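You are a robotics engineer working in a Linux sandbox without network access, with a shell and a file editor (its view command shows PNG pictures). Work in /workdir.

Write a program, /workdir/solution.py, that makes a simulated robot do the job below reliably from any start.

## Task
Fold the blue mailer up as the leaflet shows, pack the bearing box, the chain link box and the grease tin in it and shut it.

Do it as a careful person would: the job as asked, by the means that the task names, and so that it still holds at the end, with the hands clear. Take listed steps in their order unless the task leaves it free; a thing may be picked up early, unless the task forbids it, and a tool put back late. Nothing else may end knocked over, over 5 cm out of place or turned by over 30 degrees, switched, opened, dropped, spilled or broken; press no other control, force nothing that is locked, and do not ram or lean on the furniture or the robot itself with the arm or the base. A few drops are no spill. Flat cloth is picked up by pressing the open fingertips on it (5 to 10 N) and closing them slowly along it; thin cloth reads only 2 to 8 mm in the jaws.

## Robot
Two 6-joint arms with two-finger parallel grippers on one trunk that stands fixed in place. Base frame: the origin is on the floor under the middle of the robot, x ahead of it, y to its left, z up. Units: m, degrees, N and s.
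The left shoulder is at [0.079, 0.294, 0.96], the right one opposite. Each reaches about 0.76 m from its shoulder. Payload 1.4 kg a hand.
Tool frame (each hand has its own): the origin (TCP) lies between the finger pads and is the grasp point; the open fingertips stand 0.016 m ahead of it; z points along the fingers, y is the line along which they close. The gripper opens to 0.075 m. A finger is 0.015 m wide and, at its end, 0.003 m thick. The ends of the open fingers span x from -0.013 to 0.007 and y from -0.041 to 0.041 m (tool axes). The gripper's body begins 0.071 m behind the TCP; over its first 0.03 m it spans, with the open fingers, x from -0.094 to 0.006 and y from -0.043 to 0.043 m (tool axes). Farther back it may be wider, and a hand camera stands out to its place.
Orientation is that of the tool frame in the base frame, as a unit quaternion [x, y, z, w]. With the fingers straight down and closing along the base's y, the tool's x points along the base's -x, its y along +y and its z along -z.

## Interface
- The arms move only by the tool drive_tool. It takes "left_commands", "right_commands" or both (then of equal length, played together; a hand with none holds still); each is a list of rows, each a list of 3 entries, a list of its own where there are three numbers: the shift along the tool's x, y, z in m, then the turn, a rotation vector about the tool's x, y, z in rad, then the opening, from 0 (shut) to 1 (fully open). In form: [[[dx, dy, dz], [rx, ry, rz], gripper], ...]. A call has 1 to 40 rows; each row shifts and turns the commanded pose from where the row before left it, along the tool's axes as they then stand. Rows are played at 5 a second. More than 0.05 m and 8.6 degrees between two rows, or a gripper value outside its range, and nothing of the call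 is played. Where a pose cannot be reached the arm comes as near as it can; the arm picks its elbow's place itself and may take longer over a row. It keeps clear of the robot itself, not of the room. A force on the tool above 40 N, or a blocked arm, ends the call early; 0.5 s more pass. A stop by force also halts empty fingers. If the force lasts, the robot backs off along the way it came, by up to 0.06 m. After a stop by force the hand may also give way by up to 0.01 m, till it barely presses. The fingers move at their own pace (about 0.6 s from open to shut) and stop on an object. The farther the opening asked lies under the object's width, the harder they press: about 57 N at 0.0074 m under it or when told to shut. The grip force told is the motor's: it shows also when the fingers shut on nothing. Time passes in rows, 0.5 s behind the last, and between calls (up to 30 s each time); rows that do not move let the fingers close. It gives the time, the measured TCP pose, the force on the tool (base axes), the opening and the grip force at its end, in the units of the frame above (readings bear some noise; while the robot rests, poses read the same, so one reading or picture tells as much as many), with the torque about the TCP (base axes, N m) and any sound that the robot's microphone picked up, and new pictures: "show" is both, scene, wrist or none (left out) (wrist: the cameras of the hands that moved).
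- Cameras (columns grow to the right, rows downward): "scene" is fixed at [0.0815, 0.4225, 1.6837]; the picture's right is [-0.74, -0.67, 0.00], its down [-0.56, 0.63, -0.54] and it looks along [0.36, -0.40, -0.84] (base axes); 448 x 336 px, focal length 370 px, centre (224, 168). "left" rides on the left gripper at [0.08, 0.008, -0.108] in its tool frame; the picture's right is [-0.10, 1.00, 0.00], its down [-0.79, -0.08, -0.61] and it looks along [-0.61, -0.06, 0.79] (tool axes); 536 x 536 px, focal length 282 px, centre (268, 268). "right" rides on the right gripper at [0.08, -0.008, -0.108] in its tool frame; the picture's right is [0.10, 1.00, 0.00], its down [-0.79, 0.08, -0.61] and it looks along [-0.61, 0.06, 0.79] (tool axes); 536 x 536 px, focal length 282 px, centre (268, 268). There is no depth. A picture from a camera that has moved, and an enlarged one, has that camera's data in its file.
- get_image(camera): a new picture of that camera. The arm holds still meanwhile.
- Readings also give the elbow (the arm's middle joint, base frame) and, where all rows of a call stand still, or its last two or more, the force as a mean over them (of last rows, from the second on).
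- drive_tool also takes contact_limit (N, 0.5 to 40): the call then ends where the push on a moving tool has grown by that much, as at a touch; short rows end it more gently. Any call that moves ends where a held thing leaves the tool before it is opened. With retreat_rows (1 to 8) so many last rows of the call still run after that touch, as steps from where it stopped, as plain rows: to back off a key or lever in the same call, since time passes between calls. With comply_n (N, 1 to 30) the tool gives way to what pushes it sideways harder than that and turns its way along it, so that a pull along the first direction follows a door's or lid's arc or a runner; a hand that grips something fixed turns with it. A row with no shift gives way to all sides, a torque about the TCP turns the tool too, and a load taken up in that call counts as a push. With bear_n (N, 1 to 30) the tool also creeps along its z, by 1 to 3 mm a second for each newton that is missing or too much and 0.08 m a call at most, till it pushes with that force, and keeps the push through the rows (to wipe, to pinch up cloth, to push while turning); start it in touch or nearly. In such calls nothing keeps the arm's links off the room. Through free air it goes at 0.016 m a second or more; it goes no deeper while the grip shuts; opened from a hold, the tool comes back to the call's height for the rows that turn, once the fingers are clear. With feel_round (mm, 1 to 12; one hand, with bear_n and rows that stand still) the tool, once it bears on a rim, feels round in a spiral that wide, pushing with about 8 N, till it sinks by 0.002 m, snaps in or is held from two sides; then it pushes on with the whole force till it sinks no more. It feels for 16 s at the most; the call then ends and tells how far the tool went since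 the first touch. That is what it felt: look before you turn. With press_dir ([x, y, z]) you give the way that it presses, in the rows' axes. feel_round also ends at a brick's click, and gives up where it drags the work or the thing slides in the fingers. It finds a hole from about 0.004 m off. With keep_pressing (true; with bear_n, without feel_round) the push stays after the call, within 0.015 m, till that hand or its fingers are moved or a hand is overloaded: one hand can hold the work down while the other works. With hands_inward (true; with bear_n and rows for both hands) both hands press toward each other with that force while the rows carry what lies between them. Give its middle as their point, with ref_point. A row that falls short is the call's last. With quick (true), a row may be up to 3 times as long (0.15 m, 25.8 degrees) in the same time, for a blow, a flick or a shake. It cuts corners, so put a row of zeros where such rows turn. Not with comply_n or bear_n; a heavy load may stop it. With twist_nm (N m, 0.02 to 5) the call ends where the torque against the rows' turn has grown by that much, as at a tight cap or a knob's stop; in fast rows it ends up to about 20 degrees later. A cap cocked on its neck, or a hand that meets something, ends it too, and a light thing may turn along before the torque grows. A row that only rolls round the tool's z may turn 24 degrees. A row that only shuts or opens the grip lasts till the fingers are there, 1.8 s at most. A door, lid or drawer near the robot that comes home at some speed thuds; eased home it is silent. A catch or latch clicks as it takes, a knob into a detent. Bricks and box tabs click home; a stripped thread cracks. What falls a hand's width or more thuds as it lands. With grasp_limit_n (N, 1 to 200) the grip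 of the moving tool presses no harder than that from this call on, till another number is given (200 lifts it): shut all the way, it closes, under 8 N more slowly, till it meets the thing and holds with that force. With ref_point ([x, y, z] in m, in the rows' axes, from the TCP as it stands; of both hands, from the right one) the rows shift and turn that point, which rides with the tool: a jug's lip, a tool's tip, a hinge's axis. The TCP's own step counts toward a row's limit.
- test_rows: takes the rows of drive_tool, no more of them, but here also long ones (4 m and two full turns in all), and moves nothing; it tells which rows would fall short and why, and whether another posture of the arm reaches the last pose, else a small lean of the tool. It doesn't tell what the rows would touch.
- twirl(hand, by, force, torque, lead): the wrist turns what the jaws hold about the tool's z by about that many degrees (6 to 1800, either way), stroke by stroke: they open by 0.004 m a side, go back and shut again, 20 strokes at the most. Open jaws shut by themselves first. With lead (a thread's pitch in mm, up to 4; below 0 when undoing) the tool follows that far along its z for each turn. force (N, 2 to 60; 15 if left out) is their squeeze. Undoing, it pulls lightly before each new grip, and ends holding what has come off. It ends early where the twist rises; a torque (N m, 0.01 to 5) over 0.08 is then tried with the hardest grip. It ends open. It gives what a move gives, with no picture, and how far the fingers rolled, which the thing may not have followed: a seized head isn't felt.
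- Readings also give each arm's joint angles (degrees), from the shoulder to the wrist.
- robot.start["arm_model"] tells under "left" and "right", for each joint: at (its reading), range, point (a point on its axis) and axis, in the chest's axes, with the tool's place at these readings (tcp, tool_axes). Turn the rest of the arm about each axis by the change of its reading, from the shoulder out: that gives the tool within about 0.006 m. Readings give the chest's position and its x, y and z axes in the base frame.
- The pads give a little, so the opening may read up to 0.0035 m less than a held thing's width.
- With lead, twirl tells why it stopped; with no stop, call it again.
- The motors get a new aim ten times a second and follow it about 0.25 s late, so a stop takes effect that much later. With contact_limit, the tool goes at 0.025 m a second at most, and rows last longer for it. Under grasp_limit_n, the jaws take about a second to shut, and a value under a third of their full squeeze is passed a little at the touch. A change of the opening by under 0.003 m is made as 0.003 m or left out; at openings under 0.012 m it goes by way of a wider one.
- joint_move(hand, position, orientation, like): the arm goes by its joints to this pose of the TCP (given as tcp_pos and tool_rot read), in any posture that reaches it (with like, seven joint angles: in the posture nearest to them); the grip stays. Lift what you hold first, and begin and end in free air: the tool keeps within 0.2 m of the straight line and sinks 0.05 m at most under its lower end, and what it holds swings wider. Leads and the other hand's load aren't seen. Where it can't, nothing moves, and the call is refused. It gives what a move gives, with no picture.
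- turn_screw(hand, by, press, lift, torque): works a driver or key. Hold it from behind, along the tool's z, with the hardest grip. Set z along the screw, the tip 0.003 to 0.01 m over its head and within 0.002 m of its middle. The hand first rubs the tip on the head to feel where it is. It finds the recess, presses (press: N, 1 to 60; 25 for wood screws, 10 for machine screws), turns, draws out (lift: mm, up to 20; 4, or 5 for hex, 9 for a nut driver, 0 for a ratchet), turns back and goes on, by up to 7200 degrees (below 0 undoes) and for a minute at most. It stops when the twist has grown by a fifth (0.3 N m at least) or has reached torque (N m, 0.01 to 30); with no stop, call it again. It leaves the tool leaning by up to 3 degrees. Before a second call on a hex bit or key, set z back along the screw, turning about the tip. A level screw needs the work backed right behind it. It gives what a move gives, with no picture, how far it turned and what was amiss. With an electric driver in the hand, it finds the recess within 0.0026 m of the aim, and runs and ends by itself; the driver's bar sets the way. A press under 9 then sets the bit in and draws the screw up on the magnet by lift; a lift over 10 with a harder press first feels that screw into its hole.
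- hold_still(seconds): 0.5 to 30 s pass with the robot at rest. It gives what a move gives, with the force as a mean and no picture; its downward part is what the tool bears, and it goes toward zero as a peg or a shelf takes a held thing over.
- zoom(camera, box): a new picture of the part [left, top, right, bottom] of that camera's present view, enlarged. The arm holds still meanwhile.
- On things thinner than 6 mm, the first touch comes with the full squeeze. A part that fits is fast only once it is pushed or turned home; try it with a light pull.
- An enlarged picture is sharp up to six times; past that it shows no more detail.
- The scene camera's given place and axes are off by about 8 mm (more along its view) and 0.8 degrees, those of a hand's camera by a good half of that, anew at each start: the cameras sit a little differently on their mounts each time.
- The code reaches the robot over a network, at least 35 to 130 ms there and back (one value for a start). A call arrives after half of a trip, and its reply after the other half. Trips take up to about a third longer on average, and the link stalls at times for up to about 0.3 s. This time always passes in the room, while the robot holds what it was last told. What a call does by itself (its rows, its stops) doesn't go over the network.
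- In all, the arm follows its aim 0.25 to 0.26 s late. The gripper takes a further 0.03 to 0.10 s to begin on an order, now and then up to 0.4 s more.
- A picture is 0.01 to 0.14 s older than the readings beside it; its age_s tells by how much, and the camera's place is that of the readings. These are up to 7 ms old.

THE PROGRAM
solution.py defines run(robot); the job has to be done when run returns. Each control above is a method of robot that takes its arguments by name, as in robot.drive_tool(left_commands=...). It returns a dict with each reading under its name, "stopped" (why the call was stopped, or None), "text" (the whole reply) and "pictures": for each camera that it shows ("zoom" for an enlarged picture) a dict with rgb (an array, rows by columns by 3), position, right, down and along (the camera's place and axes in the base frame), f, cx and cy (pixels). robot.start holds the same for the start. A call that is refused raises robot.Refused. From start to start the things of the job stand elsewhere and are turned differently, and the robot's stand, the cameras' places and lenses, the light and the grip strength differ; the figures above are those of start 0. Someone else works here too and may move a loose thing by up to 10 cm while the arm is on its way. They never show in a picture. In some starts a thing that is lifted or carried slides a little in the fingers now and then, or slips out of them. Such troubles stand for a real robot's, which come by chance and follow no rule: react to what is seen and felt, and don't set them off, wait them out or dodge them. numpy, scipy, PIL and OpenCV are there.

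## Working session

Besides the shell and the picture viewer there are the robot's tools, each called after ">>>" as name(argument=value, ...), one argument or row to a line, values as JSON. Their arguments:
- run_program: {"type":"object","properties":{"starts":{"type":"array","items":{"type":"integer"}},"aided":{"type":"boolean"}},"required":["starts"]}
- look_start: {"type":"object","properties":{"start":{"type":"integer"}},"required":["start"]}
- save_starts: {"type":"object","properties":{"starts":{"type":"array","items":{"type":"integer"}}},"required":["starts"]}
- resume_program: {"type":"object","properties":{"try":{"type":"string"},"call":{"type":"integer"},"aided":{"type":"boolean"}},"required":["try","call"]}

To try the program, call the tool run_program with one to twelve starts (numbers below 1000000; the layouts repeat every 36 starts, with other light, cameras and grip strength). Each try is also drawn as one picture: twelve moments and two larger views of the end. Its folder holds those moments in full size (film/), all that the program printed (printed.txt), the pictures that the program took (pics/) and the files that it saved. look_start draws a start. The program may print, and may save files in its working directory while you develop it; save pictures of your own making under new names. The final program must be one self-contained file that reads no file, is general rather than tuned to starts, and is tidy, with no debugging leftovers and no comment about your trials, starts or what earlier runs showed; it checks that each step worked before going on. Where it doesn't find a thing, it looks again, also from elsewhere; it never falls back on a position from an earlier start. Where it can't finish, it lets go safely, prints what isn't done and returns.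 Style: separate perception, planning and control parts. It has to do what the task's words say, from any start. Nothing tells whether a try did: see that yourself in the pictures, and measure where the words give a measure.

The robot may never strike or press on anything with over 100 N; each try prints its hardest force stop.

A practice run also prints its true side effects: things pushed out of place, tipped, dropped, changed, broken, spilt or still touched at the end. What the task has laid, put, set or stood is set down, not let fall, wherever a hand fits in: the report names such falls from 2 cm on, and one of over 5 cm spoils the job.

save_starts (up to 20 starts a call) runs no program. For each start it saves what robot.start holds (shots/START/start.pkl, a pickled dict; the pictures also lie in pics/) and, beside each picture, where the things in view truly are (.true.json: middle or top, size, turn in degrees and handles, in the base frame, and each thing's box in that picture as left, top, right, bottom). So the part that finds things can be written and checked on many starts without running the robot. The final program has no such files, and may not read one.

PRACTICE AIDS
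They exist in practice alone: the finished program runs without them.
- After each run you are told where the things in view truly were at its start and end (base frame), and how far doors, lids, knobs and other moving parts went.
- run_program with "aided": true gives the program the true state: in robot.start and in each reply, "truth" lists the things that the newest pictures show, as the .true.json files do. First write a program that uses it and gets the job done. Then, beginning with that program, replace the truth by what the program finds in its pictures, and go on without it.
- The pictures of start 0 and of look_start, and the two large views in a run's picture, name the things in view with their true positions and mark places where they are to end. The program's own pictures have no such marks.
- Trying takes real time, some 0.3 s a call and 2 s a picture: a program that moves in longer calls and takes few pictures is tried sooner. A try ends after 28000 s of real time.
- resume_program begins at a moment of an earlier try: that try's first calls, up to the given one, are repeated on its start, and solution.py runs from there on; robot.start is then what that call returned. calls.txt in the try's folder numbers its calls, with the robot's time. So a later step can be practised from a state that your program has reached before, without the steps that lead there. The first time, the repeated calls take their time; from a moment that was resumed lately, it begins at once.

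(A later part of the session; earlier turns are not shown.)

```bash
cd /workdir; cat dev/d_see.py
```

```text
# =============================================================================
# Perception
# =============================================================================

class View:
    """A picture with its lens; pose is the camera's place in the base frame."""

    def __init__(self, picture, pose=None, blockers=np.zeros((0, 4))):
        self.blockers = blockers
        self.rgb = np.asarray(picture["rgb"])
        self.f, self.centre = picture["f"], np.array([picture["cx"], picture["cy"]])
        self.size = np.array(self.rgb.shape[1::-1])
        self.pose = picture_pose(picture) if pose is None else pose
        self.smooth = cv2.GaussianBlur(self.rgb.astype("f4"), (0, 0), 0.7)
        r, g, b = np.moveaxis(self.smooth, -1, 0)
        self.blue = ((b - r > 0.3 * b + 4) & (b > g) & (b > 25)).astype("f4")
        self.chroma = b - r

    def pixels(self, local):
        """Pixels of points given in the camera's frame."""
        return self.centre + self.f * local[..., :2] / np.maximum(local[..., 2:], 1e-3)

    def project(self, points):
        return self.pixels(self.pose.inverse() @ points)

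    def shows(self, pixels, border=4):
        return np.all((pixels > border) & (pixels < self.size - border), -1)

    def rays(self, pixels):
        """Rays through these pixels, in the camera's frame, each one unit deep."""
        pixels = np.asarray(pixels, float)
        return np.concatenate([(pixels - self.centre) / self.f, np.ones(pixels.shape[:-1] + (1,))], -1)

    def hidden(self, points):
        """Whether one of the robot's arms stands before these points."""
        sight = points - self.pose.p
        reach = np.linalg.norm(sight, axis=1)[:, None]
        centres = self.blockers[:, :3] - self.pose.p
        along = (sight / reach) @ centres.T
        aside = (centres ** 2).sum(1) - along ** 2
        return ((along > 0.03) & (along < reach) & (aside < (self.blockers[:, 3] + 0.004) ** 2)).any(1)

    def on_plane(self, pixels, height):
        """Where the rays through these pixels meet the level plane at this height."""
        rays = self.rays(pixels) @ self.pose.R.T
        return self.pose.p + rays * (height - self.pose.p[2]) / np.minimum(rays[..., 2:], -1e-3)

    def pixel_jacobian(self, local):
        """Change of the pixels for a shift of points in the camera's frame."""
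        jac = np.zeros((len(local), 2, 3))
        jac[:, 0, 0] = jac[:, 1, 1] = self.f / local[:, 2]
        jac[:, :, 2] = -self.f * local[:, :2] / local[:, 2:] ** 2
        return jac


def sample(image, pixels):
    return map_coordinates(image, [pixels[..., 1] - 0.5, pixels[..., 0] - 0.5], order=1, mode="nearest")


def edge_normals(view, local, along, outward):
    """Unit normals in the picture of edges given in the camera's frame."""
    jac = view.pixel_jacobian(local)
    tangent = np.einsum("nij,nj->ni", jac, along)
    normal = np.c_[tangent[:, 1], -tangent[:, 0]]
    normal /= np.linalg.norm(normal, axis=1)[:, None] + 1e-9
    return normal * np.sign(np.einsum("ni,nij,nj->n", normal, jac, outward))[:, None], jac


def find_rim(view, pixels, normal, reach):
    """Along each normal, the offset at which blue card gives way to the bench."""
    red, blue = view.smooth[..., 0], view.smooth[..., 2]
    step = 0.25 if reach < 5 else 0.5
    offsets = np.arange(-reach, reach + 0.01, step)
    n = normal[:, None]
    line = pixels[:, None] + offsets[:, None] * n
    if reach >= 5:
        score = sample(view.blue, line - 1.5 * n) - sample(view.blue, line + 1.5 * n)
        score *= sample(red, line + 5 * n) > sample(blue, line + 5 * n) * 0.95
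        score *= 16 * (1 - 0.4 * np.abs(offsets) / reach)
    else:
        score = sample(blue, line - 0.6 * n) - sample(blue, line + 0.6 * n)
    rows, best = np.arange(len(pixels)), score.argmax(1)
    found = (score[rows, best] > 7) & (best > 0) & (best < len(offsets) - 1) & view.shows(pixels)
    offset = offsets[best]
    if reach < 5:
        k = np.clip(best, 1, len(offsets) - 2)
        a, b, c = score[rows, k - 1], score[rows, k], score[rows, k + 1]
        offset = offset + step * np.clip(0.5 * (a - c) / (a - 2 * b + c - 1e-9), -1, 1)
        edge = pixels + offset[:, None] * normal
        found &= sample(view.blue, edge - 2.5 * normal) > 0.9
        found &= sample(red, edge + 2.5 * normal) > 0.85 * sample(blue, edge + 2.5 * normal)
    return offset, found


def fit_flat_blank(view, guess):
    """The camera's pose in the flat blank's frame and its information matrix, or None."""
    points, outward = FLAT_RIM
    camera = guess
    for reach in (40, 25, 14, 8, 5, 4, 2.5, 2.5):
        to_camera = camera.inverse()
        local = to_camera @ points
        normal, jac = edge_normals(view, local, np.cross(outward, EZ) @ camera.R, outward @ camera.R)
        offset, found = find_rim(view, view.pixels(local), normal, reach)
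        found &= local[:, 2] > 0.03
        if found.sum() < 40:
            return None
        slope = -np.einsum("ni,nij->nj", normal, jac)[found] @ to_camera.R
        rows = np.c_[slope, np.cross(points[found] - camera.p, slope)]
        step, scale = np.zeros(6), max(0.4, reach / 6)
        for k in range(6):
            weight = 1 / (1 + ((offset[found] - rows @ step) / (scale * (4 if k < 2 else 1))) ** 2)
            info = rows.T @ (rows * weight[:, None])
            step = np.linalg.solve(info + np.diag([1e3] * 3 + [1e2] * 3), rows.T @ (weight * offset[found]))
        camera = Pose(camera.p + step[:3], exp_rot(step[3:]) @ camera.R)
    close = np.abs(offset[found] - rows @ step) < 0.6
    if close.sum() < 60 or close.mean() < 0.75:
        return None
    return camera, info / 0.6 ** 2


def locate_flat_blank(views, height):
    """A rough pose of the flat blank from a search over the whole bench, or None."""
    cell = 0.005
    xs, ys = np.arange(-0.1, 1.1, cell), np.arange(-0.6, 0.9, cell)
    grid = np.stack(np.meshgrid(xs, ys, [height], indexing="ij"), -1)[:, :, 0]
    evidence = np.zeros(grid.shape[:2], "f4")
    for view in views:
        pixels = view.project(grid)
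        seen = view.shows(pixels, 1)
        bench = (view.smooth[..., 0] > 1.12 * view.smooth[..., 2] + 2).astype("f4")
        evidence += seen * (sample(view.blue, pixels) - sample(bench, pixels))
    evidence = np.clip(evidence, -1, 1)
    half, best = 66, (0.0, None)
    for yaw in np.arange(-180, 180, 3.0):
        shape = np.zeros((2 * half + 1,) * 2, "u1")
        for panel in PANELS.values():
            corners = (panel.outline @ turn(EZ, yaw).T)[:, 1::-1] / cell + half
            cv2.fillPoly(shape, [np.round(corners * 16).astype("i4")], 1, shift=4)
        template = 2.0 * shape - cv2.dilate(shape, np.ones((9, 9), "u1"))
        score = cv2.matchTemplate(evidence, template.astype("f4"), cv2.TM_CCORR) / np.abs(template).sum()
        i, j = np.unravel_index(score.argmax(), score.shape)
        if score[i, j] > best[0]:
            best = score[i, j], Pose(grid[i + half, j + half], turn(EZ, yaw))
    return best[1] if best[0] > 0.3 else None


class EdgeSet:
    """The borders between blue and not blue that a view should show of the mailer."""

    def __init__(self, view, camera, mailer, names=PANELS):
        owners = np.array([name for name in names for _ in CUT_EDGES[name][0]])
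        points = np.vstack([mailer.panels[name] @ CUT_EDGES[name][0] for name in names])
        along = np.vstack([CUT_EDGES[name][1] @ mailer.panels[name].R.T for name in names])
        local = camera.inverse() @ points
        keep = (local[:, 2] > 0.04) & view.shows(view.pixels(local)) & ~view.hidden(points)
        owners, points, along, local = owners[keep], points[keep], along[keep], local[keep]
        pixels, jac = view.pixels(local), view.pixel_jacobian(local) @ camera.R.T
        tangent = np.einsum("nij,nj->ni", jac, along)
        length = np.linalg.norm(tangent, axis=1)
        normal = np.c_[tangent[:, 1], -tangent[:, 0]] / (length[:, None] + 1e-9)
        probes = np.vstack([pixels + k * normal for k in (0, -2.2, -0.5, 0.5, 2.2)])
        depth, blue = mailer.cast(camera.p, view.rays(probes) @ camera.R.T)
        depth, blue = depth.reshape(5, -1), blue.reshape(5, -1)
        keep = (depth[0] > local[:, 2] - 0.003) & (length * local[:, 2] > 0.25 * view.f)
        keep &= (blue[1] == blue[2]) & (blue[2] != blue[3]) & (blue[3] == blue[4])
        self.view, self.owners, self.points, self.pixels = view, owners[keep], points[keep], pixels[keep]
        self.normal = normal[keep] * np.where(blue[1][keep], 1, -1)[:, None]
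        self.slope = np.einsum("ni,nij->nj", self.normal, jac[keep])

    def search(self, reach):
        """Along each normal, the offset in pixels of the border that the picture shows."""
        offsets = np.arange(-reach - 1, reach + 1.01, 0.5)
        line = self.pixels[:, None] + offsets[:, None] * self.normal[:, None]
        chroma, blue = sample(self.view.chroma, line), sample(self.view.blue, line)
        drop = chroma[:, :-4] - chroma[:, 4:]
        drop *= (blue[:, :-4] > 0.5) & (chroma[:, 4:] < 0.62 * chroma[:, :-4])
        offsets = offsets[2:-2]
        score = np.sqrt(np.maximum(drop, 0)) * (1 - 0.45 * np.abs(offsets) / reach)
        rows, best = np.arange(len(line)), score.argmax(1)
        around = np.clip(best[:, None] + np.arange(-2, 3), 0, len(offsets) - 1)
        weight = np.maximum(chroma[:, 1:-3] - chroma[:, 3:-1], 0)[rows[:, None], around] ** 2 + 1e-6
        return (weight * offsets[around]).sum(1) / weight.sum(1), drop[rows, best] > 9

    def support(self, reach=2.0):
        offset, found = self.search(reach + 1)
        return found & (np.abs(offset) < reach)


def fit_mailer(views, mailer, spread, shift=0.01, reaches=(24, 14, 8, 5, 3, 3)):
    """Fits the mailer's place, and the creases named in spread (degrees), to the pictures.

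    Returns the mailer and, for each view, its edges."""
    names = list(spread)
    first = 3 + len(names)
    firmness = 1 / np.r_[shift, shift, 8 * shift, np.radians(list(spread.values())),
                         np.tile([0.0006] * 3 + [np.radians(0.2)] * 3, len(views))] ** 2
    change, guess = np.zeros(len(firmness)), mailer

    def state():
        pose = Pose(guess.pose.p + [*change[:2], 0], exp_rot(change[2] * EZ) @ guess.pose.R)
        bends = {name: guess.angles[name] + np.degrees(d) for name, d in zip(names, change[3:])}
        fitted = Mailer(pose, guess.angles | bends)
        cameras = [Pose(view.pose.p + d[:3], exp_rot(d[3:]) @ view.pose.R)
                   for view, d in zip(views, change[first:].reshape(-1, 6))]
        return fitted, [EdgeSet(view, camera, fitted) for view, camera in zip(views, cameras)]

    for reach in reaches:
        mailer, edge_sets = state()
        rows, misses = [], []
        for k, edges in enumerate(edge_sets):
            offset, found = edges.search(reach)
            points, slope = edges.points[found], edges.slope[found]
            block = np.zeros((len(points), len(change)))
            block[:, :2] = slope[:, :2]
            block[:, 2] = np.cross(points - mailer.pose.p, slope)[:, 2]
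            for i, name in enumerate(names):
                hinge, axis = mailer.crease(name)
                carried = np.isin(edges.owners[found], [n for n in PANELS if name in lineage(n)])
                block[:, 3 + i] = carried * (np.cross(points - hinge, slope) @ axis)
            block[:, first + 6 * k:first + 6 * k + 6] = -np.c_[slope, np.cross(points - edges.view.pose.p, slope)]
            rows.append(block)
            misses.append(offset[found])
        rows, misses = np.vstack(rows), np.concatenate(misses)
        step, scale = np.zeros(len(change)), max(0.7, reach / 5)
        for k in range(7):
            weight = 1 / (1 + ((misses - rows @ step) / (scale * max(1, 4 - k))) ** 2) / (2 * scale) ** 2
            step = np.linalg.solve(rows.T @ (rows * weight[:, None]) + np.diag(firmness),
                                   rows.T @ (weight * misses) - firmness * change)
        change += step
    return state()


def scan_crease(views, mailer, name, angles):
    """Among these angles, the one at which the panel's edges show best."""
    def merit(angle):
        bent = mailer.bent({name: angle})
        seen = np.concatenate([EdgeSet(view, view.pose, bent).support(3.0) for view in views])
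        return seen.sum() - 0.5 * (~seen).sum()
    return max(angles, key=merit)


FINGERTIPS = np.array([[0.0052, -0.039, 0.0158], [0.0052, 0.039, 0.0158]])


def find_fingertips(views, mount):
    """Pixels of the two open fingertips: they are what stays dark in all these pictures."""
    brightest = np.max([view.smooth[..., 2] for view in views], 0)
    tips = []
    for expected in views[0].pixels(mount.inverse() @ FINGERTIPS):
        left, top = (expected - [40, 45]).astype(int)
        patch = cv2.resize(brightest[top:top + 100, left:left + 80], None, fx=4, fy=4,
                           interpolation=cv2.INTER_CUBIC)
        light, dark = np.median(patch[:60]), np.percentile(patch[-60:], 10)
        labels = cv2.connectedComponents((patch < (light + dark) / 2).astype("u1"))[1]
        rows, columns = np.nonzero(labels == np.bincount(labels[-1][labels[-1] > 0], minlength=2).argmax())
        if light < 1.4 * dark or len(rows) == 0 or rows.min() < 4 or np.sum(rows == rows.min() + 12) > 44:
            return None
        tips.append([left + (columns[rows < rows.min() + 6].mean() + 0.5) / 4, top + rows.min() / 4])
    return np.array(tips)


class Calibration:
    """Finds both arms' errors from hand-camera pictures of the flat blank.

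    Each stay of the blank has its own unknown place; the plane it lies in sets the height."""

    SCATTER = np.diag([0.0005 ** 2] * 3 + [np.radians(0.2) ** 2] * 3)

    def __init__(self, models, height):
        self.models, self.height = models, height
        self.sightings, self.stays, self.tips = [], [], {}

    def blank(self, stay=-1):
        x, y, yaw = self.stays[stay]
        return Pose([x, y, self.height], exp_rot(yaw * EZ))

    def new_stay(self, pose):
        self.stays.append(np.array([pose.p[0], pose.p[1], np.radians(heading(pose.R[:, 0]))]))

    def add(self, hand, q, way, camera, info):
        """camera and info: what fit_flat_blank gave."""
        lever = np.eye(6)
        lever[:3, 3:] = skew(camera.R @ [0, 0, 0.14])
        covariance = np.linalg.inv(info) + lever @ self.SCATTER @ lever.T
        whiten = np.linalg.cholesky(np.linalg.inv(covariance)).T
        self.sightings.append((hand, q, way, camera, whiten, len(self.stays) - 1))

    def _sighting_rows(self, sighting, count):
        hand, q, way, camera, whiten, stay = sighting
        model, blank = self.models[hand], self.blank(stay)
        ours, seen = model.camera(q, way), blank @ camera
        rows = np.zeros((6, count))
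        first = 30 * HANDS.index(hand)
        rows[:, first:first + 30] = model.camera_jacobian(q, way)
        rows[:2, 60 + 3 * stay:62 + 3 * stay] = -np.eye(2)
        rows[:, 62 + 3 * stay] = -np.r_[np.cross(EZ, seen.p - blank.p), EZ]
        whiten = whiten @ np.kron(np.eye(2), blank.R.T)
        return whiten @ rows, whiten @ np.r_[seen.p - ours.p, log_rot(seen.R @ ours.R.T)]

    def _tip_rows(self, hand, count):
        view, pixels = self.tips[hand]
        mount = self.models[hand].true_mount()
        local = mount.inverse() @ FINGERTIPS
        rows = np.zeros((4, count))
        first = 30 * HANDS.index(hand) + 12
        for i, jac in enumerate(view.pixel_jacobian(local)):
            rows[2 * i:2 * i + 2, first:first + 6] = (
                jac @ mount.R.T @ np.c_[skew(FINGERTIPS[i] - mount.p), -np.eye(3)])
        return rows / 0.4, (pixels - view.pixels(local)).ravel() / 0.4

    def solve(self):
        """Fits everything and returns each sighting's misfit, in standard deviations."""
        count = 60 + 3 * len(self.stays)
        firmness = np.r_[1 / ArmModel.SPREAD ** 2, 1 / ArmModel.SPREAD ** 2, np.ones(count - 60)]
        for round_ in range(5):
            drift = np.concatenate([ArmModel.PRIOR - self.models[hand].errors for hand in HANDS])
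            info, pull = np.diag(firmness), firmness * np.r_[drift, np.zeros(count - 60)]
            blocks = [self._sighting_rows(s, count) for s in self.sightings]
            misfits = [np.linalg.norm(miss) / np.sqrt(6) for _, miss in blocks]
            for rows, miss in blocks + [self._tip_rows(hand, count) for hand in self.tips]:
                weight = 1.0 if round_ < 2 else 1 / (1 + np.mean(miss ** 2) / 4)
                info += weight * rows.T @ rows
                pull += weight * rows.T @ miss
            step = np.linalg.solve(info, pull)
            for i, hand in enumerate(HANDS):
                self.models[hand].errors += step[30 * i:30 * i + 30]
            for i, stay in enumerate(self.stays):
                stay += step[60 + 3 * i:63 + 3 * i]
        return np.array(misfits)
```

```bash
cd /workdir; cat dev/e_plan.py dev/e_strokes.py
```

```text
# =============================================================================
# Planning: free space
# =============================================================================

class Step:
    """A true tool pose to pass, with the gap of the fingers (m), the force to exert (N)
    and the bends that the mailer should then have."""

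    def __init__(self, pose, gap=None, force=(0, 0, 0), speed=None, bends=None):
        self.pose, self.gap, self.force = pose, gap, np.array(force, float)
        self.speed, self.bends = speed, bends

    def moved(self, motion):
        return Step(motion @ self.pose, self.gap, motion.R @ self.force, self.speed, self.bends)


def _hand_spheres():
    """Spheres that fill the shut hand (x, y, z, radius), and how each moves with the gap."""
    spheres = []
    for height, thick, width in ((2, 3, 12), (8, 4, 18), (15, 5, 24), (24, 6.5, 32),
                                 (35, 10, 42), (49, 14, 56), (66, 21, 84)):
        for x in np.linspace(6 - thick / 2, 6 - width + thick / 2, int(np.ceil(width / max(thick, 7)))):
            spheres += [(x, side * thick / 2, 16 - height, thick / 2, side / 2) for side in (1, -1)]
    spheres += [(x, y, -88, 19, 0) for x in (-77, -44, -11) for y in (-28, 0, 28)]
    spheres += [(-44, 0, -122, 34, 0), (-44, 0, -160, 34, 0),
                (88, 0, -116, 20, 0), (55, 0, -128, 10, 0), (20, 0, -138, 12, 0)]
    spheres = np.array(spheres, float)
    return spheres[:, :4] * MM, spheres[:, 4]


HAND_SPHERES, HAND_SLIDE = _hand_spheres()
FINGER_END = np.count_nonzero(HAND_SPHERES[:, 2] > -0.012)


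def arm_spheres(model, q, gap):
    """Spheres round the hand and the arm, from the fingertips to the elbow."""
    hand = model.tool(q) @ (HAND_SPHERES[:, :3] + np.outer(HAND_SLIDE * gap, EY))
    _, shoulder, elbow, wrist, knuckle, _ = model.chain.forward(q)[1]
    links = [np.r_[knuckle, 0.052], np.r_[(knuckle + wrist) / 2, 0.05], np.r_[(shoulder + elbow) / 2, 0.045]]
    links += [np.r_[wrist + (elbow - wrist) * k, 0.054] for k in (0, 0.25, 0.5, 0.75, 1)]
    return np.vstack([np.c_[hand, HAND_SPHERES[:, 3]], links])


def room_clearance(spheres):
    """Each sphere's distance from the bench, the walls, the robot's own shelf, and the
    part of the bench on the right that is left to the tray and the leaflet."""
    x, y, z, radius = spheres.T

    def outside(*excess):
        return np.linalg.norm(np.maximum(excess, 0), axis=0)

    shelf = outside(x - 0.15, 0.85 - z, z - 0.92)
    shelf[-6] = np.inf
    tray = outside(y, z - BENCH - 0.025)
    leaflet = outside(y - 0.07, 0.85 * (0.49 - x) + 0.52 * (z - BENCH), z - 1.02)
    return np.min([z - BENCH, 0.72 - x, 0.64 - y, y + 0.58, shelf, tray, leaflet], 0) - radius


def sphere_distances(ours, theirs):
    if len(theirs) == 0:
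        return np.full(len(ours), np.inf)
    between = np.linalg.norm(ours[:, None, :3] - theirs[:, :3], axis=2)
    return (between - theirs[:, 3]).min(1) - ours[:, 3]


class Space:
    """What an arm has to keep clear of: the room, card, and the other arm's spheres."""

    ARM_MARGIN = 0.018

    def __init__(self, cloud, other=np.zeros((0, 4))):
        self.tree, self.other = cKDTree(cloud), other

    def clearance(self, spheres, touching=False):
        """The least distance to anything; when touching, the fingers' ends do not count."""
        card = self.tree.query(spheres[:, :3], distance_upper_bound=0.1)[0] - CARD / 2 - spheres[:, 3]
        things = np.minimum(card, room_clearance(spheres))
        if touching:
            things[:FINGER_END] = np.inf
        return min(things.min(), self.arm_clearance(spheres))

    def arm_clearance(self, spheres):
        return sphere_distances(spheres, self.other).min() - self.ARM_MARGIN


def find_posture(model, pose, near=None):
    """Joint angles for a true tool pose, or None."""
    bearing = np.radians(heading(pose.p - model.chain.points[0])) * np.sign(model.chain.axes[0, 2])
    seeds = [np.r_[bearing, np.radians([35, 90, 55, 90, roll])] for roll in (-60, 60)]
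    for seed in seeds if near is None else [near]:
        q, miss = model.solve(pose, seed)
        if miss < 5e-4:
            return q
    return None


def joint_margin(model, q):
    """Degrees to the nearest joint limit."""
    return np.degrees(min((q - model.chain.limits[:, 0]).min(), (model.chain.limits[:, 1] - q).min()))


def find_route(model, start, goal, gap, space, margin=0.015):
    """Postures that lead from start to goal through free space."""
    def room_at(q):
        return space.clearance(arm_spheres(model, q, gap))

    leeway = [(q, min(margin, room_at(q) - 0.002)) for q in (start, goal)]

    def free(a, b):
        for k in np.linspace(0, 1, int(np.degrees(np.abs(b - a).max()) / 2) + 2)[1:]:
            q = a + (b - a) * k
            needed = min(least + 0.02 * np.abs(q - end).max() for end, least in leeway)
            if room_at(q) < min(margin, needed):
                return False
        return True

    def ways_out(q):
        pose, out = model.tool(q), [q]
        for shift in (-0.05 * pose.R[:, 2], 0.06 * EZ, -0.1 * pose.R[:, 2], 0.12 * EZ):
            backed = find_posture(model, pose.shifted(shift), q)
            if backed is not None and free(q, backed):
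                out.append(backed)
        return out

    if free(start, goal):
        return [goal]
    exits, entries = ways_out(start), ways_out(goal)
    pairs = [(a, b) for a in exits for b in entries]
    for a, b in sorted(pairs, key=lambda ab: np.abs(ab[0] - start).sum() + np.abs(ab[1] - goal).sum()):
        if free(a, b):
            return [a, b, goal]
    chance = np.random.default_rng(0)
    low, high = model.chain.limits.T
    for attempt in range(300):
        a, b = pairs[chance.integers(len(pairs))]
        via = a + (b - a) * chance.uniform(0, 1, 6) + chance.normal(0, 0.1 + attempt / 500, 6)
        via = np.clip(via - [0, chance.uniform(0, 0.6), 0, 0, 0, 0], low + 0.1, high - 0.1)
        if room_at(via) > margin and free(a, via) and free(via, b):
            return [a, via, b, goal]
    raise JobFailed("there is no free way for the arm")


class Stroke:
    """Steps for one hand, in named parts, checked for reach and room; it may touch the handled panels."""

    def __init__(self, handled=(), **parts):
        self.handled, self.parts = handled, parts
        self.postures, self.spheres, self.merit = [], [], -np.inf

    def steps(self):
        return [step for part in self.parts.values() for step in part]

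    def rate(self, model, space_at, to_beat=-np.inf):
        """The merit is the least of all margins, in mm of room or degrees of joint range."""
        q, gap, bends, merit = None, 0.0, {}, np.inf
        for step in self.steps():
            q = find_posture(model, step.pose, q)
            if q is None:
                return
            gap, bends = gap if step.gap is None else step.gap, step.bends or bends
            spheres = arm_spheres(model, q, gap)
            space = space_at(bends, self.handled)
            room = space.clearance(spheres, touching=True)
            self.postures.append(q)
            self.spheres.append(spheres)
            if step.force.any():
                self.spheres.append(arm_spheres(model, q + model.chain.lead(q, step.force), gap))
                room = min(room, space.arm_clearance(self.spheres[-1]))
            merit = min(merit, room / MM + 6, joint_margin(model, q), (np.degrees(q[2]) - 22) / 1.5)
            if merit <= to_beat:
                return
        self.merit = merit

    def swept(self):
        """Spheres round all the room that the arm takes on its way."""
        spheres = np.vstack(self.spheres)
        return spheres[np.unique(np.round(spheres / 0.004), axis=0, return_index=True)[1]]


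def spaces(mailer, others=np.zeros((0, 4))):
    """Gives the Space for any bends of this mailer."""
    known = {}

    def space_at(bends, handled):
        key = tuple(bends.items()), handled
        if key not in known:
            known[key] = Space(mailer.bent(bends).cloud(handled), others)
        return known[key]
    return space_at


def choose_stroke(model, mailer, designs, space_at, enough=12.0):
    """Of these ways to do a thing, the first with enough margin, or else the one with the most.

    A design makes a stroke for a mailer; the stroke returned keeps its design. None if none works."""
    best = None
    for design in designs:
        stroke = design(mailer)
        stroke.design = design
        stroke.rate(model, space_at, best.merit if best else 0.0)
        if stroke.merit > (best.merit if best else 0.0):
            best = stroke
            if best.merit >= enough:
                break
    return best


# =============================================================================
# Planning: what the hands do
# =============================================================================

TIP = np.array([0, 0, 0.016])
SHOULDERS = {"left": np.array([0.06, 0.3, 0.96]), "right": np.array([0.06, -0.3, 0.96])}
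PARKED = np.radians([-35, 0, 95, 80, 90, 0])
WORK_PLACE = Pose([0.39, 0.24, BENCH + CARD])


def at(R, point, tool_point=TIP):
    """The tool pose that has this point of the tool at that place."""
    return Pose(np.asarray(point) - R @ tool_point, R)


def leaning(hand, point, lean, sway=0.0, roll=0.0):
    """Fingers down, then leant away from the shoulder, swayed sideways and rolled."""
    return turn(EZ, heading(point - SHOULDERS[hand])) @ turn(EY, -lean) @ turn(EX, sway) @ turn(EZ, roll) @ DOWN


def lowest_corner(R):
    """The point of the shut fingertips that meets a level face first."""
    return TIP - np.clip(8 * R[2], -1, 1) * [0.0055, 0.0028, 0]


def survey_postures(model, hand, blank, count, chance):
    """Postures that look at the flat blank and together tell most about the arm's errors."""
    postures = []
    for _ in range(3000):
        point = blank.p + chance.uniform([-0.15, -0.2, 0.07], [0.12, 0.15, 0.18])
        R = leaning(hand, point, *chance.uniform([-15, -35, -100], [55, 35, 100]))
        camera, sight = Pose(point, R) @ model.mount.p, R @ unit([-0.33, 0, 0.9])
        if sight[2] > -0.65 or camera[2] < 0.86 or camera[0] < 0.24 or point[0] < 0.28 or point[1] < -0.03:
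            continue
        if np.linalg.norm(camera + sight * (blank.p[2] - camera[2]) / sight[2] - blank @ [0.03, 0, 0]) > 0.11:
            continue
        q, miss = model.solve(Pose(point, R), model.chain.home, margin=np.radians(8))
        if miss < 1e-4 and room_clearance(arm_spheres(model, q, FULL_GAP)).min() > 0.025:
            postures.append(q)
            if len(postures) == 50:
                break
    weights = np.diag([2000] * 3 + [300] * 3)
    lessons = [weights @ model.camera_jacobian(q, np.zeros(6)) * ArmModel.SPREAD for q in postures]
    known, chosen = np.eye(30), []
    for _ in range(min(count, len(postures))):
        k = int(np.argmax([np.linalg.slogdet(known + lesson.T @ lesson)[1] for lesson in lessons]))
        known += lessons[k].T @ lessons[k]
        lessons.pop(k)
        chosen.append(postures.pop(k))
    return sorted(chosen, key=lambda q: q[5])


def bracing(push, lift):
    return np.r_[-0.8 * push[:2], lift]


def drag_steps(pose, spot, force, start, goal):
    path = np.array([start.toward(goal, k) @ spot for k in np.linspace(0, 1, 7)])
    return [Step(pose.shifted(b - path[0]), force=force * (0.6 * (b - a) / (np.linalg.norm(b - a) + 2e-4) - EZ))
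            for a, b in zip(path, path[1:])]


def press_stroke(hand, spot, attitude, force, mailer, push=None, goal=None):
    """Shut fingertips press on a flat part of the mailer, to bear a push or to drag it to a goal."""
    point = mailer.pose @ spot
    R = leaning(hand, point, *attitude)
    down = at(R, point, lowest_corner(R))
    parts = {"approach": [Step(down.shifted(0.05 * EZ), gap=0.0), Step(down.shifted(0.008 * EZ))],
             "press": [Step(down, speed=0.02), Step(down, force=-force / 2 * EZ), Step(down, force=-force * EZ)]}
    if push is not None:
        parts["brace"] = [Step(down, force=bracing(push, -force))]
    if goal is not None:
        parts["drag"] = drag_steps(down, spot, force, mailer.pose, goal)
    return Stroke(**parts)


def press_designs(hand, spots, force, **more):
    attitudes = sorted(product((0, 15, 28, 40), (0, -20, 20, -35, 35), (0, -45, 45, -90, 90)),
                       key=lambda a: a[0] + 1.2 * abs(a[1]) + abs(a[2]) / 6)
    return [partial(press_stroke, hand, np.r_[spot, 0] * MM, attitude, force, **more)
            for spot in spots for attitude in attitudes]


class Swing:
    """Polar coordinates about a crease, at some distance along it."""

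    def __init__(self, mailer, name, along=0.0):
        hinge, self.axis = mailer.crease(name)
        self.up = mailer.panels[PANELS[name].parent].R[:, 2]
        self.out = np.cross(self.up, self.axis)
        self.centre = hinge + along * self.axis

    def radial(self, angle):
        return np.cos(np.radians(angle)) * self.out + np.sin(np.radians(angle)) * self.up

    def point(self, angle, radius, ahead=0.0):
        return self.centre + radius * self.radial(angle) + ahead * self.radial(angle + 90)


def pusher(way, lean, tilt, flip):
    """Orientation of shut fingers that push along a level way with their flat side, and
    their foremost corner. They point ahead by tilt, and sideways, off the robot, by lean."""
    side = np.cross(EZ, way)
    side *= np.sign(side @ [1, 0.3, 0])
    z = unit(side * np.sin(np.radians(lean)) - EZ * np.cos(np.radians(lean)) + way * np.tan(np.radians(tilt)))
    x = np.cross(way, z)
    R = tool_axes(z, x * np.sign(x @ side) * flip)
    return R, np.array([lowest_corner(R)[0], 0.003 * np.sign(R[:, 1] @ way), TIP[2]])


def lift_stroke(name, along, length, lean, flip, mailer, top=48, push=6.0):
    """Takes a flap up off the bench by friction: the fingers push on its edge as they rise."""
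    swing = Swing(mailer, name, along)
    R, corner = pusher(-swing.out, lean, -4, flip)

    def step(angle, beyond, height, force=0.0, down=0.0, **more):
        return Step(at(R, swing.point(angle, length + beyond) + height * EZ, corner),
                    force=-force * swing.radial(angle) - down * EZ, **more)

    return Stroke(
        approach=[step(0, 0.005, 0.04, gap=0.0), step(0, 0.005, 0.006)],
        touch=[step(0, 0.005, -0.002, speed=0.015), step(0, 0.005, -0.0025, down=3),
               step(0, -0.004, -0.0025, push + 1, down=1.2, speed=0.01)],
        work=[step(0, -0.004, -0.0015, push + 1, speed=0.002)]
        + [step(a, -0.004, -0.0015, push, speed=0.008 + a / 1200, bends={name: a}) for a in range(3, top + 1, 3)],
        leave=[step(top, 0.004, 0), step(top - 10, 0.012, 0, bends={name: rest_angle(top)}), step(top - 10, 0.02, 0.02)])


def rest_angle(overbend):
    return 0.56 * (overbend - 10)


def tip_over_stroke(name, along, length, top, lean, flip, mailer):
    """Gets behind the edge of a flap that stands off the bench, and pushes it over."""
    swing, now = Swing(mailer, name, along), mailer.angles[name]
    R, corner = pusher(-swing.out, lean, -4, flip)

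    def step(point, angle, force=(0, 0, 0), **more):
        return Step(at(R, point, corner), force=force, bends={name: angle}, **more)

    def under_edge(angle, beyond=0.0):
        point = swing.point(angle, length) + beyond * swing.out
        return point - EZ * min(0.012, point[2] - swing.centre[2] - 0.003)

    rest = rest_angle(top)
    return Stroke(
        approach=[step(under_edge(now, 0.012) + 0.045 * EZ, now, gap=0.0), step(under_edge(now, 0.012), now)],
        work=[step(under_edge(a), a, -2 * swing.radial(a)) for a in np.linspace(now, 90, 9)]
        + [step(swing.point(a, length - 0.014), a, a / 70 * swing.radial(a + 90))
           for a in np.linspace(95, top, 2 + int(top - 95) // 10)],
        leave=[step(swing.point(a, length - 0.014), max(a, rest)) for a in np.linspace(top, min(rest - 15, 85), 7)]
        + [step(swing.point(min(rest - 15, 85), length + 0.02) + 0.005 * swing.out, rest)])


def carry_stroke(wall, slant, flip, path, mailer):
    """Pinches the wall's left ear and turns the wall by it, there and back to where it will rest.

    path: the ear's angle for some angles of the wall, up to the highest."""
    ear, outward = sided("ear_" + wall, 1), 1 if wall == "back" else -1
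    now, ear_now, top = mailer.angles[wall], mailer.angles[ear], path[-1][0]
    spot = np.array([outward * (HALF_DEPTH + 0.034 + slant * 0.00022), 0.128, -CARD / 2])
    grip = Pose(spot, tool_axes(turn(EZ, -outward * slant) @ -EY, flip * outward * EX))

    def held(angle, ear_angle=None, **more):
        bends = {wall: angle, ear: np.interp(angle, *zip(*path)) if ear_angle is None else ear_angle}
        return Step(mailer.bent(bends).panels[ear] @ grip, bends=bends, **more)

    first, rest = held(now), max(now, rest_angle(top))
    start = held(now, ear_now)
    start.pose.R = first.pose.R
    gap = 0.018 + 0.0007 * abs(first.bends[ear] - ear_now)
    angles = np.linspace(now, top, 2 + int(top - now) // 8)[1:]
    last = held(rest)

    def off(step, distance):
        return step.pose.shifted(distance * mailer.bent(step.bends).panels[ear].R[:, 1])

    return Stroke(
        handled=(ear,),
        approach=[Step(off(start, 0.052), gap=gap), Step(off(start, 0.038))],
        grasp=[Step(start.pose), Step(first.pose, gap=0.006, bends=first.bends), Step(first.pose, gap=0.0)],
        work=[held(a, force=-2 * EZ) for a in angles],
        back=[held(a, force=-2 * EZ) for a in angles[-2::-1] if a > rest + 3] + [last],
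        release=[Step(last.pose, gap=0.024)] * 3,
        leave=[Step(off(last, 0.015) @ Pose(-0.03 * EZ))])
```

```bash
cd /workdir; cat dev/f_ctl.py dev/g_job.py dev/x_dev.py dev/e13.py dev/e12.py; cat tmp/h.py tmp/dry.py
```

```text
# =============================================================================
# Control
# =============================================================================

ROW_TIME = 0.2


class Arm:
    """One arm's state, and the rows that make its soft joints follow a path."""

    def __init__(self, start, hand):
        self.hand, self.model = hand, ArmModel(start, hand)
        self.chain = self.model.chain
        self.q = joint_reading(start, hand)
        self.aim, self.command = self.q.copy(), self.q.copy()
        self.way, self.force = np.zeros(6), np.zeros(3)
        self.gap = min(FULL_GAP, start[hand + "_finger_gap"])
        self.trim = np.zeros((2, 6))

    def pose(self):
        return self.model.tool(self.q, self.way)

    def goal(self):
        return self.model.tool(self.aim, self.way)

    def camera(self):
        return self.model.camera(self.q, self.way)

    def spheres(self):
        """The room that the arm takes, both where it is and where it is told to be."""
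        return np.vstack([arm_spheres(self.model, q, self.gap) for q in (self.aim, self.command)])

    def lag(self):
        """How far each joint trails its command, for the way it last went."""
        load = np.abs(self.chain.weight_torque(self.aim))
        friction = np.radians([0.33, 0.4, 0.7, 0.5, 0.6, 0.6] + load * [0, 0.09, 0.02, 0.7, 0.7, 0])
        forward = (1 + self.way) / 2
        return self.way * friction + forward * self.trim[1] + (1 - forward) * self.trim[0]

    def learn_lag(self):
        """Takes most of what the resting arm is short of its aim into the lag."""
        self.trim += (0.5 + 0.25 * np.array([-self.way, self.way])) * np.clip(self.aim - self.q, -0.012, 0.012)

    def row_counts(self, steps, speed):
        counts, pose = [], self.goal()
        for step in steps:
            distance, angle = pose.gap(step.pose)
            pace, pose = (step.speed or speed) * ROW_TIME, step.pose
            counts.append(int(max(1, np.ceil(max(distance / pace, angle / min(7.0, pace * 400)) - 0.02))))
        return counts

    def track(self, steps, speed, counts=None):
        """Joint aims, gaps and forces, one for each row, along straight lines through the steps."""
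        out, q, pose, gap, force = [], self.aim, self.goal(), self.gap, self.force
        for step, count in zip(steps, self.row_counts(steps, speed) if counts is None else counts):
            new_gap = gap if step.gap is None else step.gap
            for k in np.arange(1, count + 1) / count:
                q, miss = self.model.solve(pose.toward(step.pose, k), q, self.way, margin=np.radians(1.5))
                if miss > 0.002:
                    raise JobFailed(f"the {self.hand} arm cannot reach {np.round(step.pose.p, 3)}")
                out.append((q, gap + k * (new_gap - gap), force + k * (step.force - force)))
            pose, gap, force = step.pose, new_gap, step.force
        return out

    def joint_track(self, postures, gap=None):
        out, q = [], self.aim
        for posture in postures:
            travel = self.chain.forward(q)[0].gap(self.chain.forward(posture)[0])[0]
            count = int(max(1, np.ceil(max(np.degrees(np.abs(posture - q)).max() / 7, travel / 0.035))))
            out += [(q + (posture - q) * k / count, self.gap if gap is None else gap, np.zeros(3))
                    for k in range(1, count + 1)]
            q = posture
        return out

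    def advance(self, aim, gap, force):
        """The command that brings the joints to this aim against their friction."""
        change = aim - self.aim
        self.way = np.where(np.abs(change) > np.radians(0.04), np.sign(change),
                            np.clip(self.way + change / np.radians(0.04), -1, 1))
        self.aim, self.gap, self.force = aim, gap, force
        self.trim *= np.exp(-np.abs(change).max())
        return self.clamp(aim + self.lag() + self.chain.lead(aim, force))

    def clamp(self, q):
        return np.clip(q, self.chain.limits[:, 0] + 0.004, self.chain.limits[:, 1] - 0.004)

    def rows_needed(self, command):
        distance, angle = self.chain.forward(self.command)[0].gap(self.chain.forward(command)[0])
        return int(max(1, np.ceil(max(distance / 0.046, angle / 8.2))))

    def rows_to(self, command, count):
        first, last = self.chain.forward(self.command)[0], self.chain.forward(command)[0]
        rows, before = [], first
        for k in range(1, count + 1):
            pose = first.toward(last, k / count)
            change = before.inverse() @ pose
            rows.append([change.p.tolist(), log_rot(change.R).tolist(), float(np.clip(self.gap / FULL_GAP, 0, 1))])
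            before = pose
        self.command = command
        return rows


class Body:
    """Both arms and the cameras, behind the robot's calls."""

    def __init__(self, robot):
        self.robot, self.reply = robot, robot.start
        self.arms = {hand: Arm(robot.start, hand) for hand in HANDS}

    def _read(self, reply):
        self.reply = reply
        for hand, arm in self.arms.items():
            if hand + "_joint angles" in reply:
                arm.q = joint_reading(reply, hand)
        return reply

    def _play(self, rows, **options):
        count = len(next(iter(rows.values())))
        for first in range(0, count, 40):
            commands = {hand + "_commands": r[first:first + 40] for hand, r in rows.items()}
            reply = self._read(self.robot.drive_tool(**commands, **options))
            if reply["stopped"] or "out of reach" in reply["text"]:
                for hand in rows:
                    self._start_afresh(self.arms[hand])
                raise JobFailed(reply["stopped"] or [l for l in reply["text"].split("\n") if "out of reach" in l][0])

    @staticmethod
    def _start_afresh(arm):
        arm.aim, arm.command = arm.q.copy(), arm.q.copy()
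        arm.way, arm.force = np.zeros(6), np.zeros(3)

    def follow(self, tracks, rest=1, **options):
        """Plays the arms' tracks together; the shorter one holds still at its end."""
        rows = {hand: [] for hand in tracks}
        for k in range(max(len(track) for track in tracks.values()) + rest):
            commands = {hand: self.arms[hand].advance(*track[k]) if k < len(track) else self.arms[hand].command
                        for hand, track in tracks.items()}
            count = max(self.arms[hand].rows_needed(command) for hand, command in commands.items())
            for hand, command in commands.items():
                rows[hand] += self.arms[hand].rows_to(command, count)
        self._play(rows, **options)

    def move(self, hand, steps, speed=0.04, **options):
        """One hand goes through its steps; if the other holds the work down, it leans against the push."""
        tracks, holder = {hand: self.arms[hand].track(steps, speed)}, self.arms[other(hand)]
        if holder.force.any() and any(force.any() for _, _, force in tracks[hand]) or holder.force[:2].any():
            tracks[holder.hand] = [(holder.aim, holder.gap, bracing(force, holder.force[2]))
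                                   for _, _, force in tracks[hand]]
        self.follow(tracks, **options)

    def move_both(self, steps, speed=0.04, **options):
        """Both hands go through their steps, keeping pace with each other."""
        counts = np.max([self.arms[hand].row_counts(steps[hand], speed) for hand in HANDS], 0)
        self.follow({hand: self.arms[hand].track(steps[hand], speed, counts) for hand in HANDS}, **options)

    def settle(self, hand, within=0.003):
        """Nudges the joints that have stuck well short of their aim or slid past it."""
        arm = self.arms[hand]
        for _ in range(2):
            arm.learn_lag()
            if arm.pose().gap(arm.goal())[0] < within:
                break
            error = arm.aim - arm.q
            log('      settle',np.round(np.degrees(error),2),'%.1f'%(arm.pose().gap(arm.goal())[0]*1e3))
            arm.way = np.where(error * arm.way > 0, np.sign(error), 0.6 * np.sign(error) * (np.abs(error) > 0.003))
            self.follow({hand: [(arm.aim, arm.gap, arm.force)]}, rest=2)

    def look(self, hand):
        picture = self.robot.get_image(camera=hand)["pictures"][hand]
        blockers = [arm_spheres(arm.model, arm.q, arm.gap) for arm in self.arms.values()]
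        return View(picture, self.arms[hand].camera(), np.vstack(blockers))


# =============================================================================
# The job
# =============================================================================

class Job:
    def __init__(self, robot):
        self.body = Body(robot)
        self.arms = self.body.arms
        self.mailer = None

    # ---- moving about ----

    def go(self, hand, posture, gap=None, rest=1):
        """Takes an arm through free space to a posture."""
        arm = self.arms[hand]
        space = Space(self.mailer.cloud(), self.arms[other(hand)].spheres())
        route = find_route(arm.model, arm.aim, posture, max(arm.gap, gap or 0.0), space)
        self.body.follow({hand: arm.joint_track(route, gap)}, rest=rest)
        if rest > 2:
            arm.learn_lag()

    def let_go(self, hand):
        """Takes the pressure off a hand that holds the mailer down, and lifts it."""
        arm = self.arms[hand]
        if arm.force.any():
            pose = arm.goal()
            self.body.move(hand, [Step(pose, force=arm.force / 2), Step(pose), Step(pose.shifted(0.04 * EZ))], rest=4)

    def park(self, hand):
        self.let_go(hand)
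        self.go(hand, PARKED)

    def plan(self, hand, designs, others=np.zeros((0, 4))):
        stroke = choose_stroke(self.arms[hand].model, self.mailer, designs, spaces(self.mailer, others))
        if stroke is None:
            raise JobFailed(f"the {hand} hand has no room to work")
        log('plan', hand, stroke.design.func.__name__, stroke.design.args, '%.1f' % stroke.merit)
        return stroke

    def hold_down(self, hand, spots, force, work):
        """Presses the mailer on the bench, out of the way of the other hand's stroke."""
        arm = self.arms[hand]
        states = {tuple(step.bends.items()) for step in work.steps() if step.bends}
        card = np.vstack([self.mailer.bent(dict(bends)).cloud() for bends in states | {()}])
        space = Space(card, work.swept())
        push = max((step.force for step in work.steps()), key=lambda force: np.linalg.norm(force[:2]))
        stroke = choose_stroke(arm.model, self.mailer, press_designs(hand, spots, force, push=push), lambda *_: space)
        if stroke is None:
            raise JobFailed(f"the {hand} hand has no room to hold the mailer down")
        log('hold', hand, stroke.design.args[1:3], '%.1f' % stroke.merit)
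        self.let_go(hand)
        if sphere_distances(stroke.swept(), self.arms[other(hand)].spheres()).min() < 0.03:
            self.park(other(hand))
        self.go(hand, stroke.postures[0], 0.0)
        self.body.move(hand, stroke.parts["approach"], rest=2)
        self.body.settle(hand, 0.005)
        self.body.move(hand, stroke.parts["press"])

    def perform(self, hand, stroke, watch):
        """Goes to the stroke's beginning, looks again, and does it as the mailer then stands."""
        self.let_go(hand)
        self.go(hand, stroke.postures[0], stroke.steps()[0].gap, rest=4)
        self.observe(watch, [hand])
        stroke = stroke.design(self.mailer)
        for name, steps in stroke.parts.items():
            self.body.move(hand, steps, rest={"leave": 4, "approach": 2}.get(name, 1))
            if name == "approach":
                self.body.settle(hand)
            log('   ', name, err(self.body, hand), angles(self.body.robot))
        self.mailer = self.mailer.bent([step.bends for step in stroke.steps() if step.bends][-1])
        self.observe(watch)

    # ---- the flat blank ----

    def calibrate(self):
        blank = locate_flat_blank([View(p) for p in self.body.reply["pictures"].values()], BENCH + CARD)
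        self.mailer = Mailer(blank)
        calibration = Calibration({hand: arm.model for hand, arm in self.arms.items()}, BENCH + CARD)
        calibration.new_stay(blank)
        chance = np.random.default_rng(0)
        for hand in HANDS:
            arm, views = self.arms[hand], []
            self.park(other(hand))
            for posture in survey_postures(arm.model, hand, self.mailer.pose, 8, chance):
                self.go(hand, posture, FULL_GAP, rest=4)
                views.append(self.body.look(hand))
                fit = fit_flat_blank(views[-1], calibration.blank().inverse() @ views[-1].pose)
                if fit is None:
                    log('nofit')
                    continue
                calibration.add(hand, arm.q.copy(), arm.way.copy(), *fit)
                calibration.solve()
                self.mailer = Mailer(calibration.blank())
            tips = find_fingertips(views, arm.model.mount)
            if tips is not None:
                calibration.tips[hand] = views[0], tips
            log(hand, tips is not None, np.round(calibration.solve(), 1))
        self.mailer = Mailer(calibration.blank())

    def observe(self, spread=None, hands=HANDS, shift=0.01):
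        views = [self.body.look(hand) for hand in hands]
        self.mailer, edge_sets = fit_mailer(views, self.mailer, spread or {}, shift)
        report(self, views, edge_sets, spread)

    def drag(self, goal, spots):
        """Both hands press on the mailer and slide it to the goal."""
        strokes, taken = {}, np.zeros((0, 4))
        for hand in HANDS[::-1]:
            strokes[hand] = self.plan(hand, press_designs(hand, spots[hand], 8, goal=goal), taken)
            taken = strokes[hand].spheres[0]
        for hand, stroke in strokes.items():
            self.go(hand, stroke.postures[0], 0.0, rest=4)
        self.observe()
        for part in ("approach", "press"):
            self.body.move_both({hand: stroke.design(self.mailer).parts[part] for hand, stroke in strokes.items()})
        for _ in range(4):
            distance, angle = self.mailer.pose.gap(goal)
            if distance < 0.004 and angle < 1.5:
                break
            self.body.move_both({hand: drag_steps(self.arms[hand].goal(), stroke.design.args[1], 8, self.mailer.pose, goal)
                                 for hand, stroke in strokes.items()}, rest=3)
            self.mailer = self.mailer.placed(goal)
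            self.observe()
        for hand in HANDS:
            self.let_go(hand)


import pickle, time, os, sys, types, traceback
np.set_printoptions(precision=4, suppress=True, linewidth=200)
def log(*a):
    open('log.txt','a').write(' '.join(str(x) for x in a)+'\n')
class Counted:
    def __init__(s,robot,n=0): s._r=robot; s.n=n; s.start=robot.start; s.Refused=robot.Refused; s.T={}; s.t=0; s._up(robot.start)
    def _up(s,r):
        s.t=r.get('time_s',s.t)
        if r.get('truth'): s.T={t['name'].replace('blue mailer ',''):t for t in r['truth']}
    def __getattr__(s,k):
        if k.startswith('_'): raise AttributeError(k)
        f=getattr(s._r,k)
        def g(**kw):
            s.n+=1; r=f(**kw); s._up(r)
            snd=[l for l in r.get('text','').split('\n') if 'sound' in l.lower() or 'click' in l.lower()]
            if snd: log('   SOUND',s.n,snd,[k for k in r if 'sound' in k or 'hear' in k])
            return r
        return g
TN={'front wall':'front','back wall':'back','lid':'lid','tuck flap':'tuck'}
for _s in ('left','right'):
    for _a,_b in (('front ear','ear_front'),('back ear','ear_back'),('outer wall','outer'),('wall top','top'),('inner wall','inner'),('lid wing','wing')): TN[_s+' '+_a]=_b+'_'+_s
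def short(n): return n.replace('_left','L').replace('_right','R').replace('ear_front','ef').replace('ear_back','eb')
def true_angles(robot): return {TN.get(k,k):t['now'] for k,t in robot.T.items() if 'now' in t}
def angles(robot):
    m=robot.T.get('blue mailer',{})
    return f"#{robot.n} M={m.get('centre')} {m.get('yaw',-90)+90} t{m.get('tilt')} "+' '.join(f"{short(k)}={v:.0f}" for k,v in sorted(true_angles(robot).items()) if abs(v)>0.6)
def err(body,h):
    a=body.arms[h]; return f"{h} err {np.round((a.pose().p-a.goal().p)*1e3,1)} F {body.reply[h+'_force']}"
def report(job,views,edge_sets,spread):
    r=job.body.robot; M=job.mailer; T=true_angles(r)
    sup=[f"{e.support().sum()}/{len(e.points)}" for e in edge_sets]
    log(f"  see#{r.n}",np.round(M.pose.p[:2],4),'%.1f'%heading(M.pose.R[:,0]),*sup,*[f"{short(n)}={M.angles[n]:.0f}({T.get(n,np.nan):.0f})" for n in spread or {}],'|',angles(r).split(' ',1)[1] if r.T else '')
    _reg(); pickle.dump(([(dict(rgb=v.rgb,f=v.f,cx=v.centre[0],cy=v.centre[1]),v.pose.p,v.pose.R,v.blockers) for v in views],M.pose.p,M.pose.R,M.angles,r.T),open(f'see{r.n:03d}.pkl','wb'))
def _reg():
    m=types.ModuleType('<run_path>'); m.__dict__.update(globals()); sys.modules['<run_path>']=m
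def save(name,job):
    _reg(); body=job.body; r,rep=body.robot,body.reply; body.robot=None; body.reply=None
    pickle.dump((job,r.n),open(name+'.pkl','wb')); body.robot,body.reply=r,rep; log('CHECKPOINT',name,r.n,'t',r.t)
def load(path,robot):
    _reg(); job,n=pickle.load(open('/workdir/runs/'+path+'.pkl','rb')); job.body.robot=Counted(robot,n); job.body.reply=robot.start
    for a in job.arms.values(): a.__dict__.setdefault('trim',np.zeros((2,6)))
    return job
def guarded(f):
    def run(robot):
        try: f(robot)
        except Exception: log(traceback.format_exc()[-900:])
    return run
def lift_ear(job,wall):
    sg=1 if wall=='back' else -1; ear='ear_'+wall+'_left'
    s=job.plan('left',[partial(lift_stroke,ear,sg*-.005,.0525,0,flip,top=60) for flip in (-1,1)])
    job.hold_down('right',[(sg*35,-185)],14,s)
    job.perform('left',s,{ear:15})
    if job.mailer.angles[ear]<15: raise JobFailed('no lift')
def carries(wall,slants,flip,paths):
    return [partial(carry_stroke,wall,sl,flip,p) for p in paths for sl in slants]
def back_test(job):
    W={'back':10,'ear_back_left':15}
    lift_ear(job,'back')
    s=job.plan('left',carries('back',(0,-5,-10),-1,[((0,e),(20,80),(t,80)) for t in (62,55) for e in (50,60,70)]),job.arms['right'].spheres())
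    job.perform('left',s,W); save('c2',job)
    s=job.plan('left',carries('back',(36,30),-1,[((30,e),(60,70),(t,70)) for t in (92,85) for e in (60,70,80)]),job.arms['right'].spheres())
    job.perform('left',s,W); save('c3',job)
    s=job.plan('left',carries('back',(40,36,44),1,[((50,e),(75,25),(90,8),(110,-12),(130,-25),(170,-35)) for e in (30,35,40)]),job.arms['right'].spheres())
    job.perform('left',s,W); save('c4',job)
@guarded
def run(robot):
    job=load('028_start0/c2',robot); job.mailer=Mailer(job.mailer.pose); job.arms['left'].trim*=0; back_test(job)
@guarded
def run(robot):
    job=Job(Counted(robot)); job.calibrate(); save('c0',job)
    for k in range(2):
        job.drag(WORK_PLACE,{'left':[(20,125),(0,125),(0,70)],'right':[(20,-125),(0,-125),(0,-70)]})
        d,a=job.mailer.pose.gap(WORK_PLACE)
        if d<.008 and a<2: break
    save('c1',job)
import sys,pickle,types
sys.path.insert(0,'/workdir/tmp')
import lib
from lib import *
np.set_printoptions(precision=4, suppress=True, linewidth=200)
sys.modules['<run_path>']=lib
lib.log=print
def getjob(p): return pickle.load(open('/workdir/runs/'+p+'.pkl','rb'))[0]
from h import *
import lib
def dry(job):
    for a in job.arms.values(): a.__dict__.setdefault('trim',np.zeros((2,6)))
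    class R:
        n=0; T={}; t=0
        def drive_tool(s,**k): s.n+=1; return dict(stopped=None,text='')
    job.body.robot=R(); job.body.reply={'left_force':0,'right_force':0}
    lib.Job.observe=lambda *a,**k:None; lib.Body.settle=lambda *a,**k:None; lib.Arm.learn_lag=lambda *a:None
    lib.save=lambda *a:None; lib.err=lambda *a:''; lib.angles=lambda *a:''; lib.guarded=lambda f:f
    lib.log=lambda *a: None if str(a[0]).startswith('  ') else print(*a)
    return job
def use(f): exec(open('/workdir/dev/'+f).read(),lib.__dict__)
def why(job,hand,design,others=np.zeros((0,4)),thr=14):
    model=job.arms[hand].model; s=design(job.mailer); q=None; gap=0; bends={}; out=[]
    for part,steps in s.parts.items():
      for k,st in enumerate(steps):
        q2=find_posture(model,st.pose,q)
        if q2 is None:
            qq,miss=model.solve(st.pose,q if q is not None else np.r_[0,.6,1.5,1,1.5,0]); out.append(f'{part}{k}:IK{np.degrees(qq).round().astype(int).tolist()}'); q=qq; continue
        q=q2; gap=gap if st.gap is None else st.gap; bends=st.bends or bends
        S=arm_spheres(model,q,gap); B=job.mailer.bent(bends); n=len(HAND_SPHERES)
        best=min(((cKDTree(B.panels[nm]@p.cloud).query(S[FINGER_END:,:3])[0]-.0015-S[FINGER_END:,3]).min(),nm,int((cKDTree(B.panels[nm]@p.cloud).query(S[FINGER_END:,:3])[0]-S[FINGER_END:,3]).argmin())+FINGER_END) for nm,p in PANELS.items() if nm not in s.handled)
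        nm=lambda i:str((HAND_SPHERES[i,:3]*1e3).round().astype(int).tolist()).replace(' ','') if i<n else f'link{i-n}'
        rc=room_clearance(S); rc[:FINGER_END]=9
        lim=np.degrees(np.minimum(q-model.chain.limits[:,0],model.chain.limits[:,1]-q)); lim[2]=(np.degrees(q[2])-22)/1.5
        oc=sphere_distances(S,others)-Space.ARM_MARGIN
        c=[(best[0]*1e3+6,best[1]+nm(best[2])),(rc.min()*1e3+6,'room'+nm(rc.argmin())),(lim.min(),f'j{lim.argmin()}'),(oc.min()*1e3+6,'arm'+nm(oc.argmin()))]
        out+=[f'{part}{k}:{w}={v:.0f}' for v,w in c if v<thr]
    seen=set(); out=[o for o in out if not (o.split(':')[1] in seen or seen.add(o.split(':')[1]))]
    print(design.args,' '.join(out))
```

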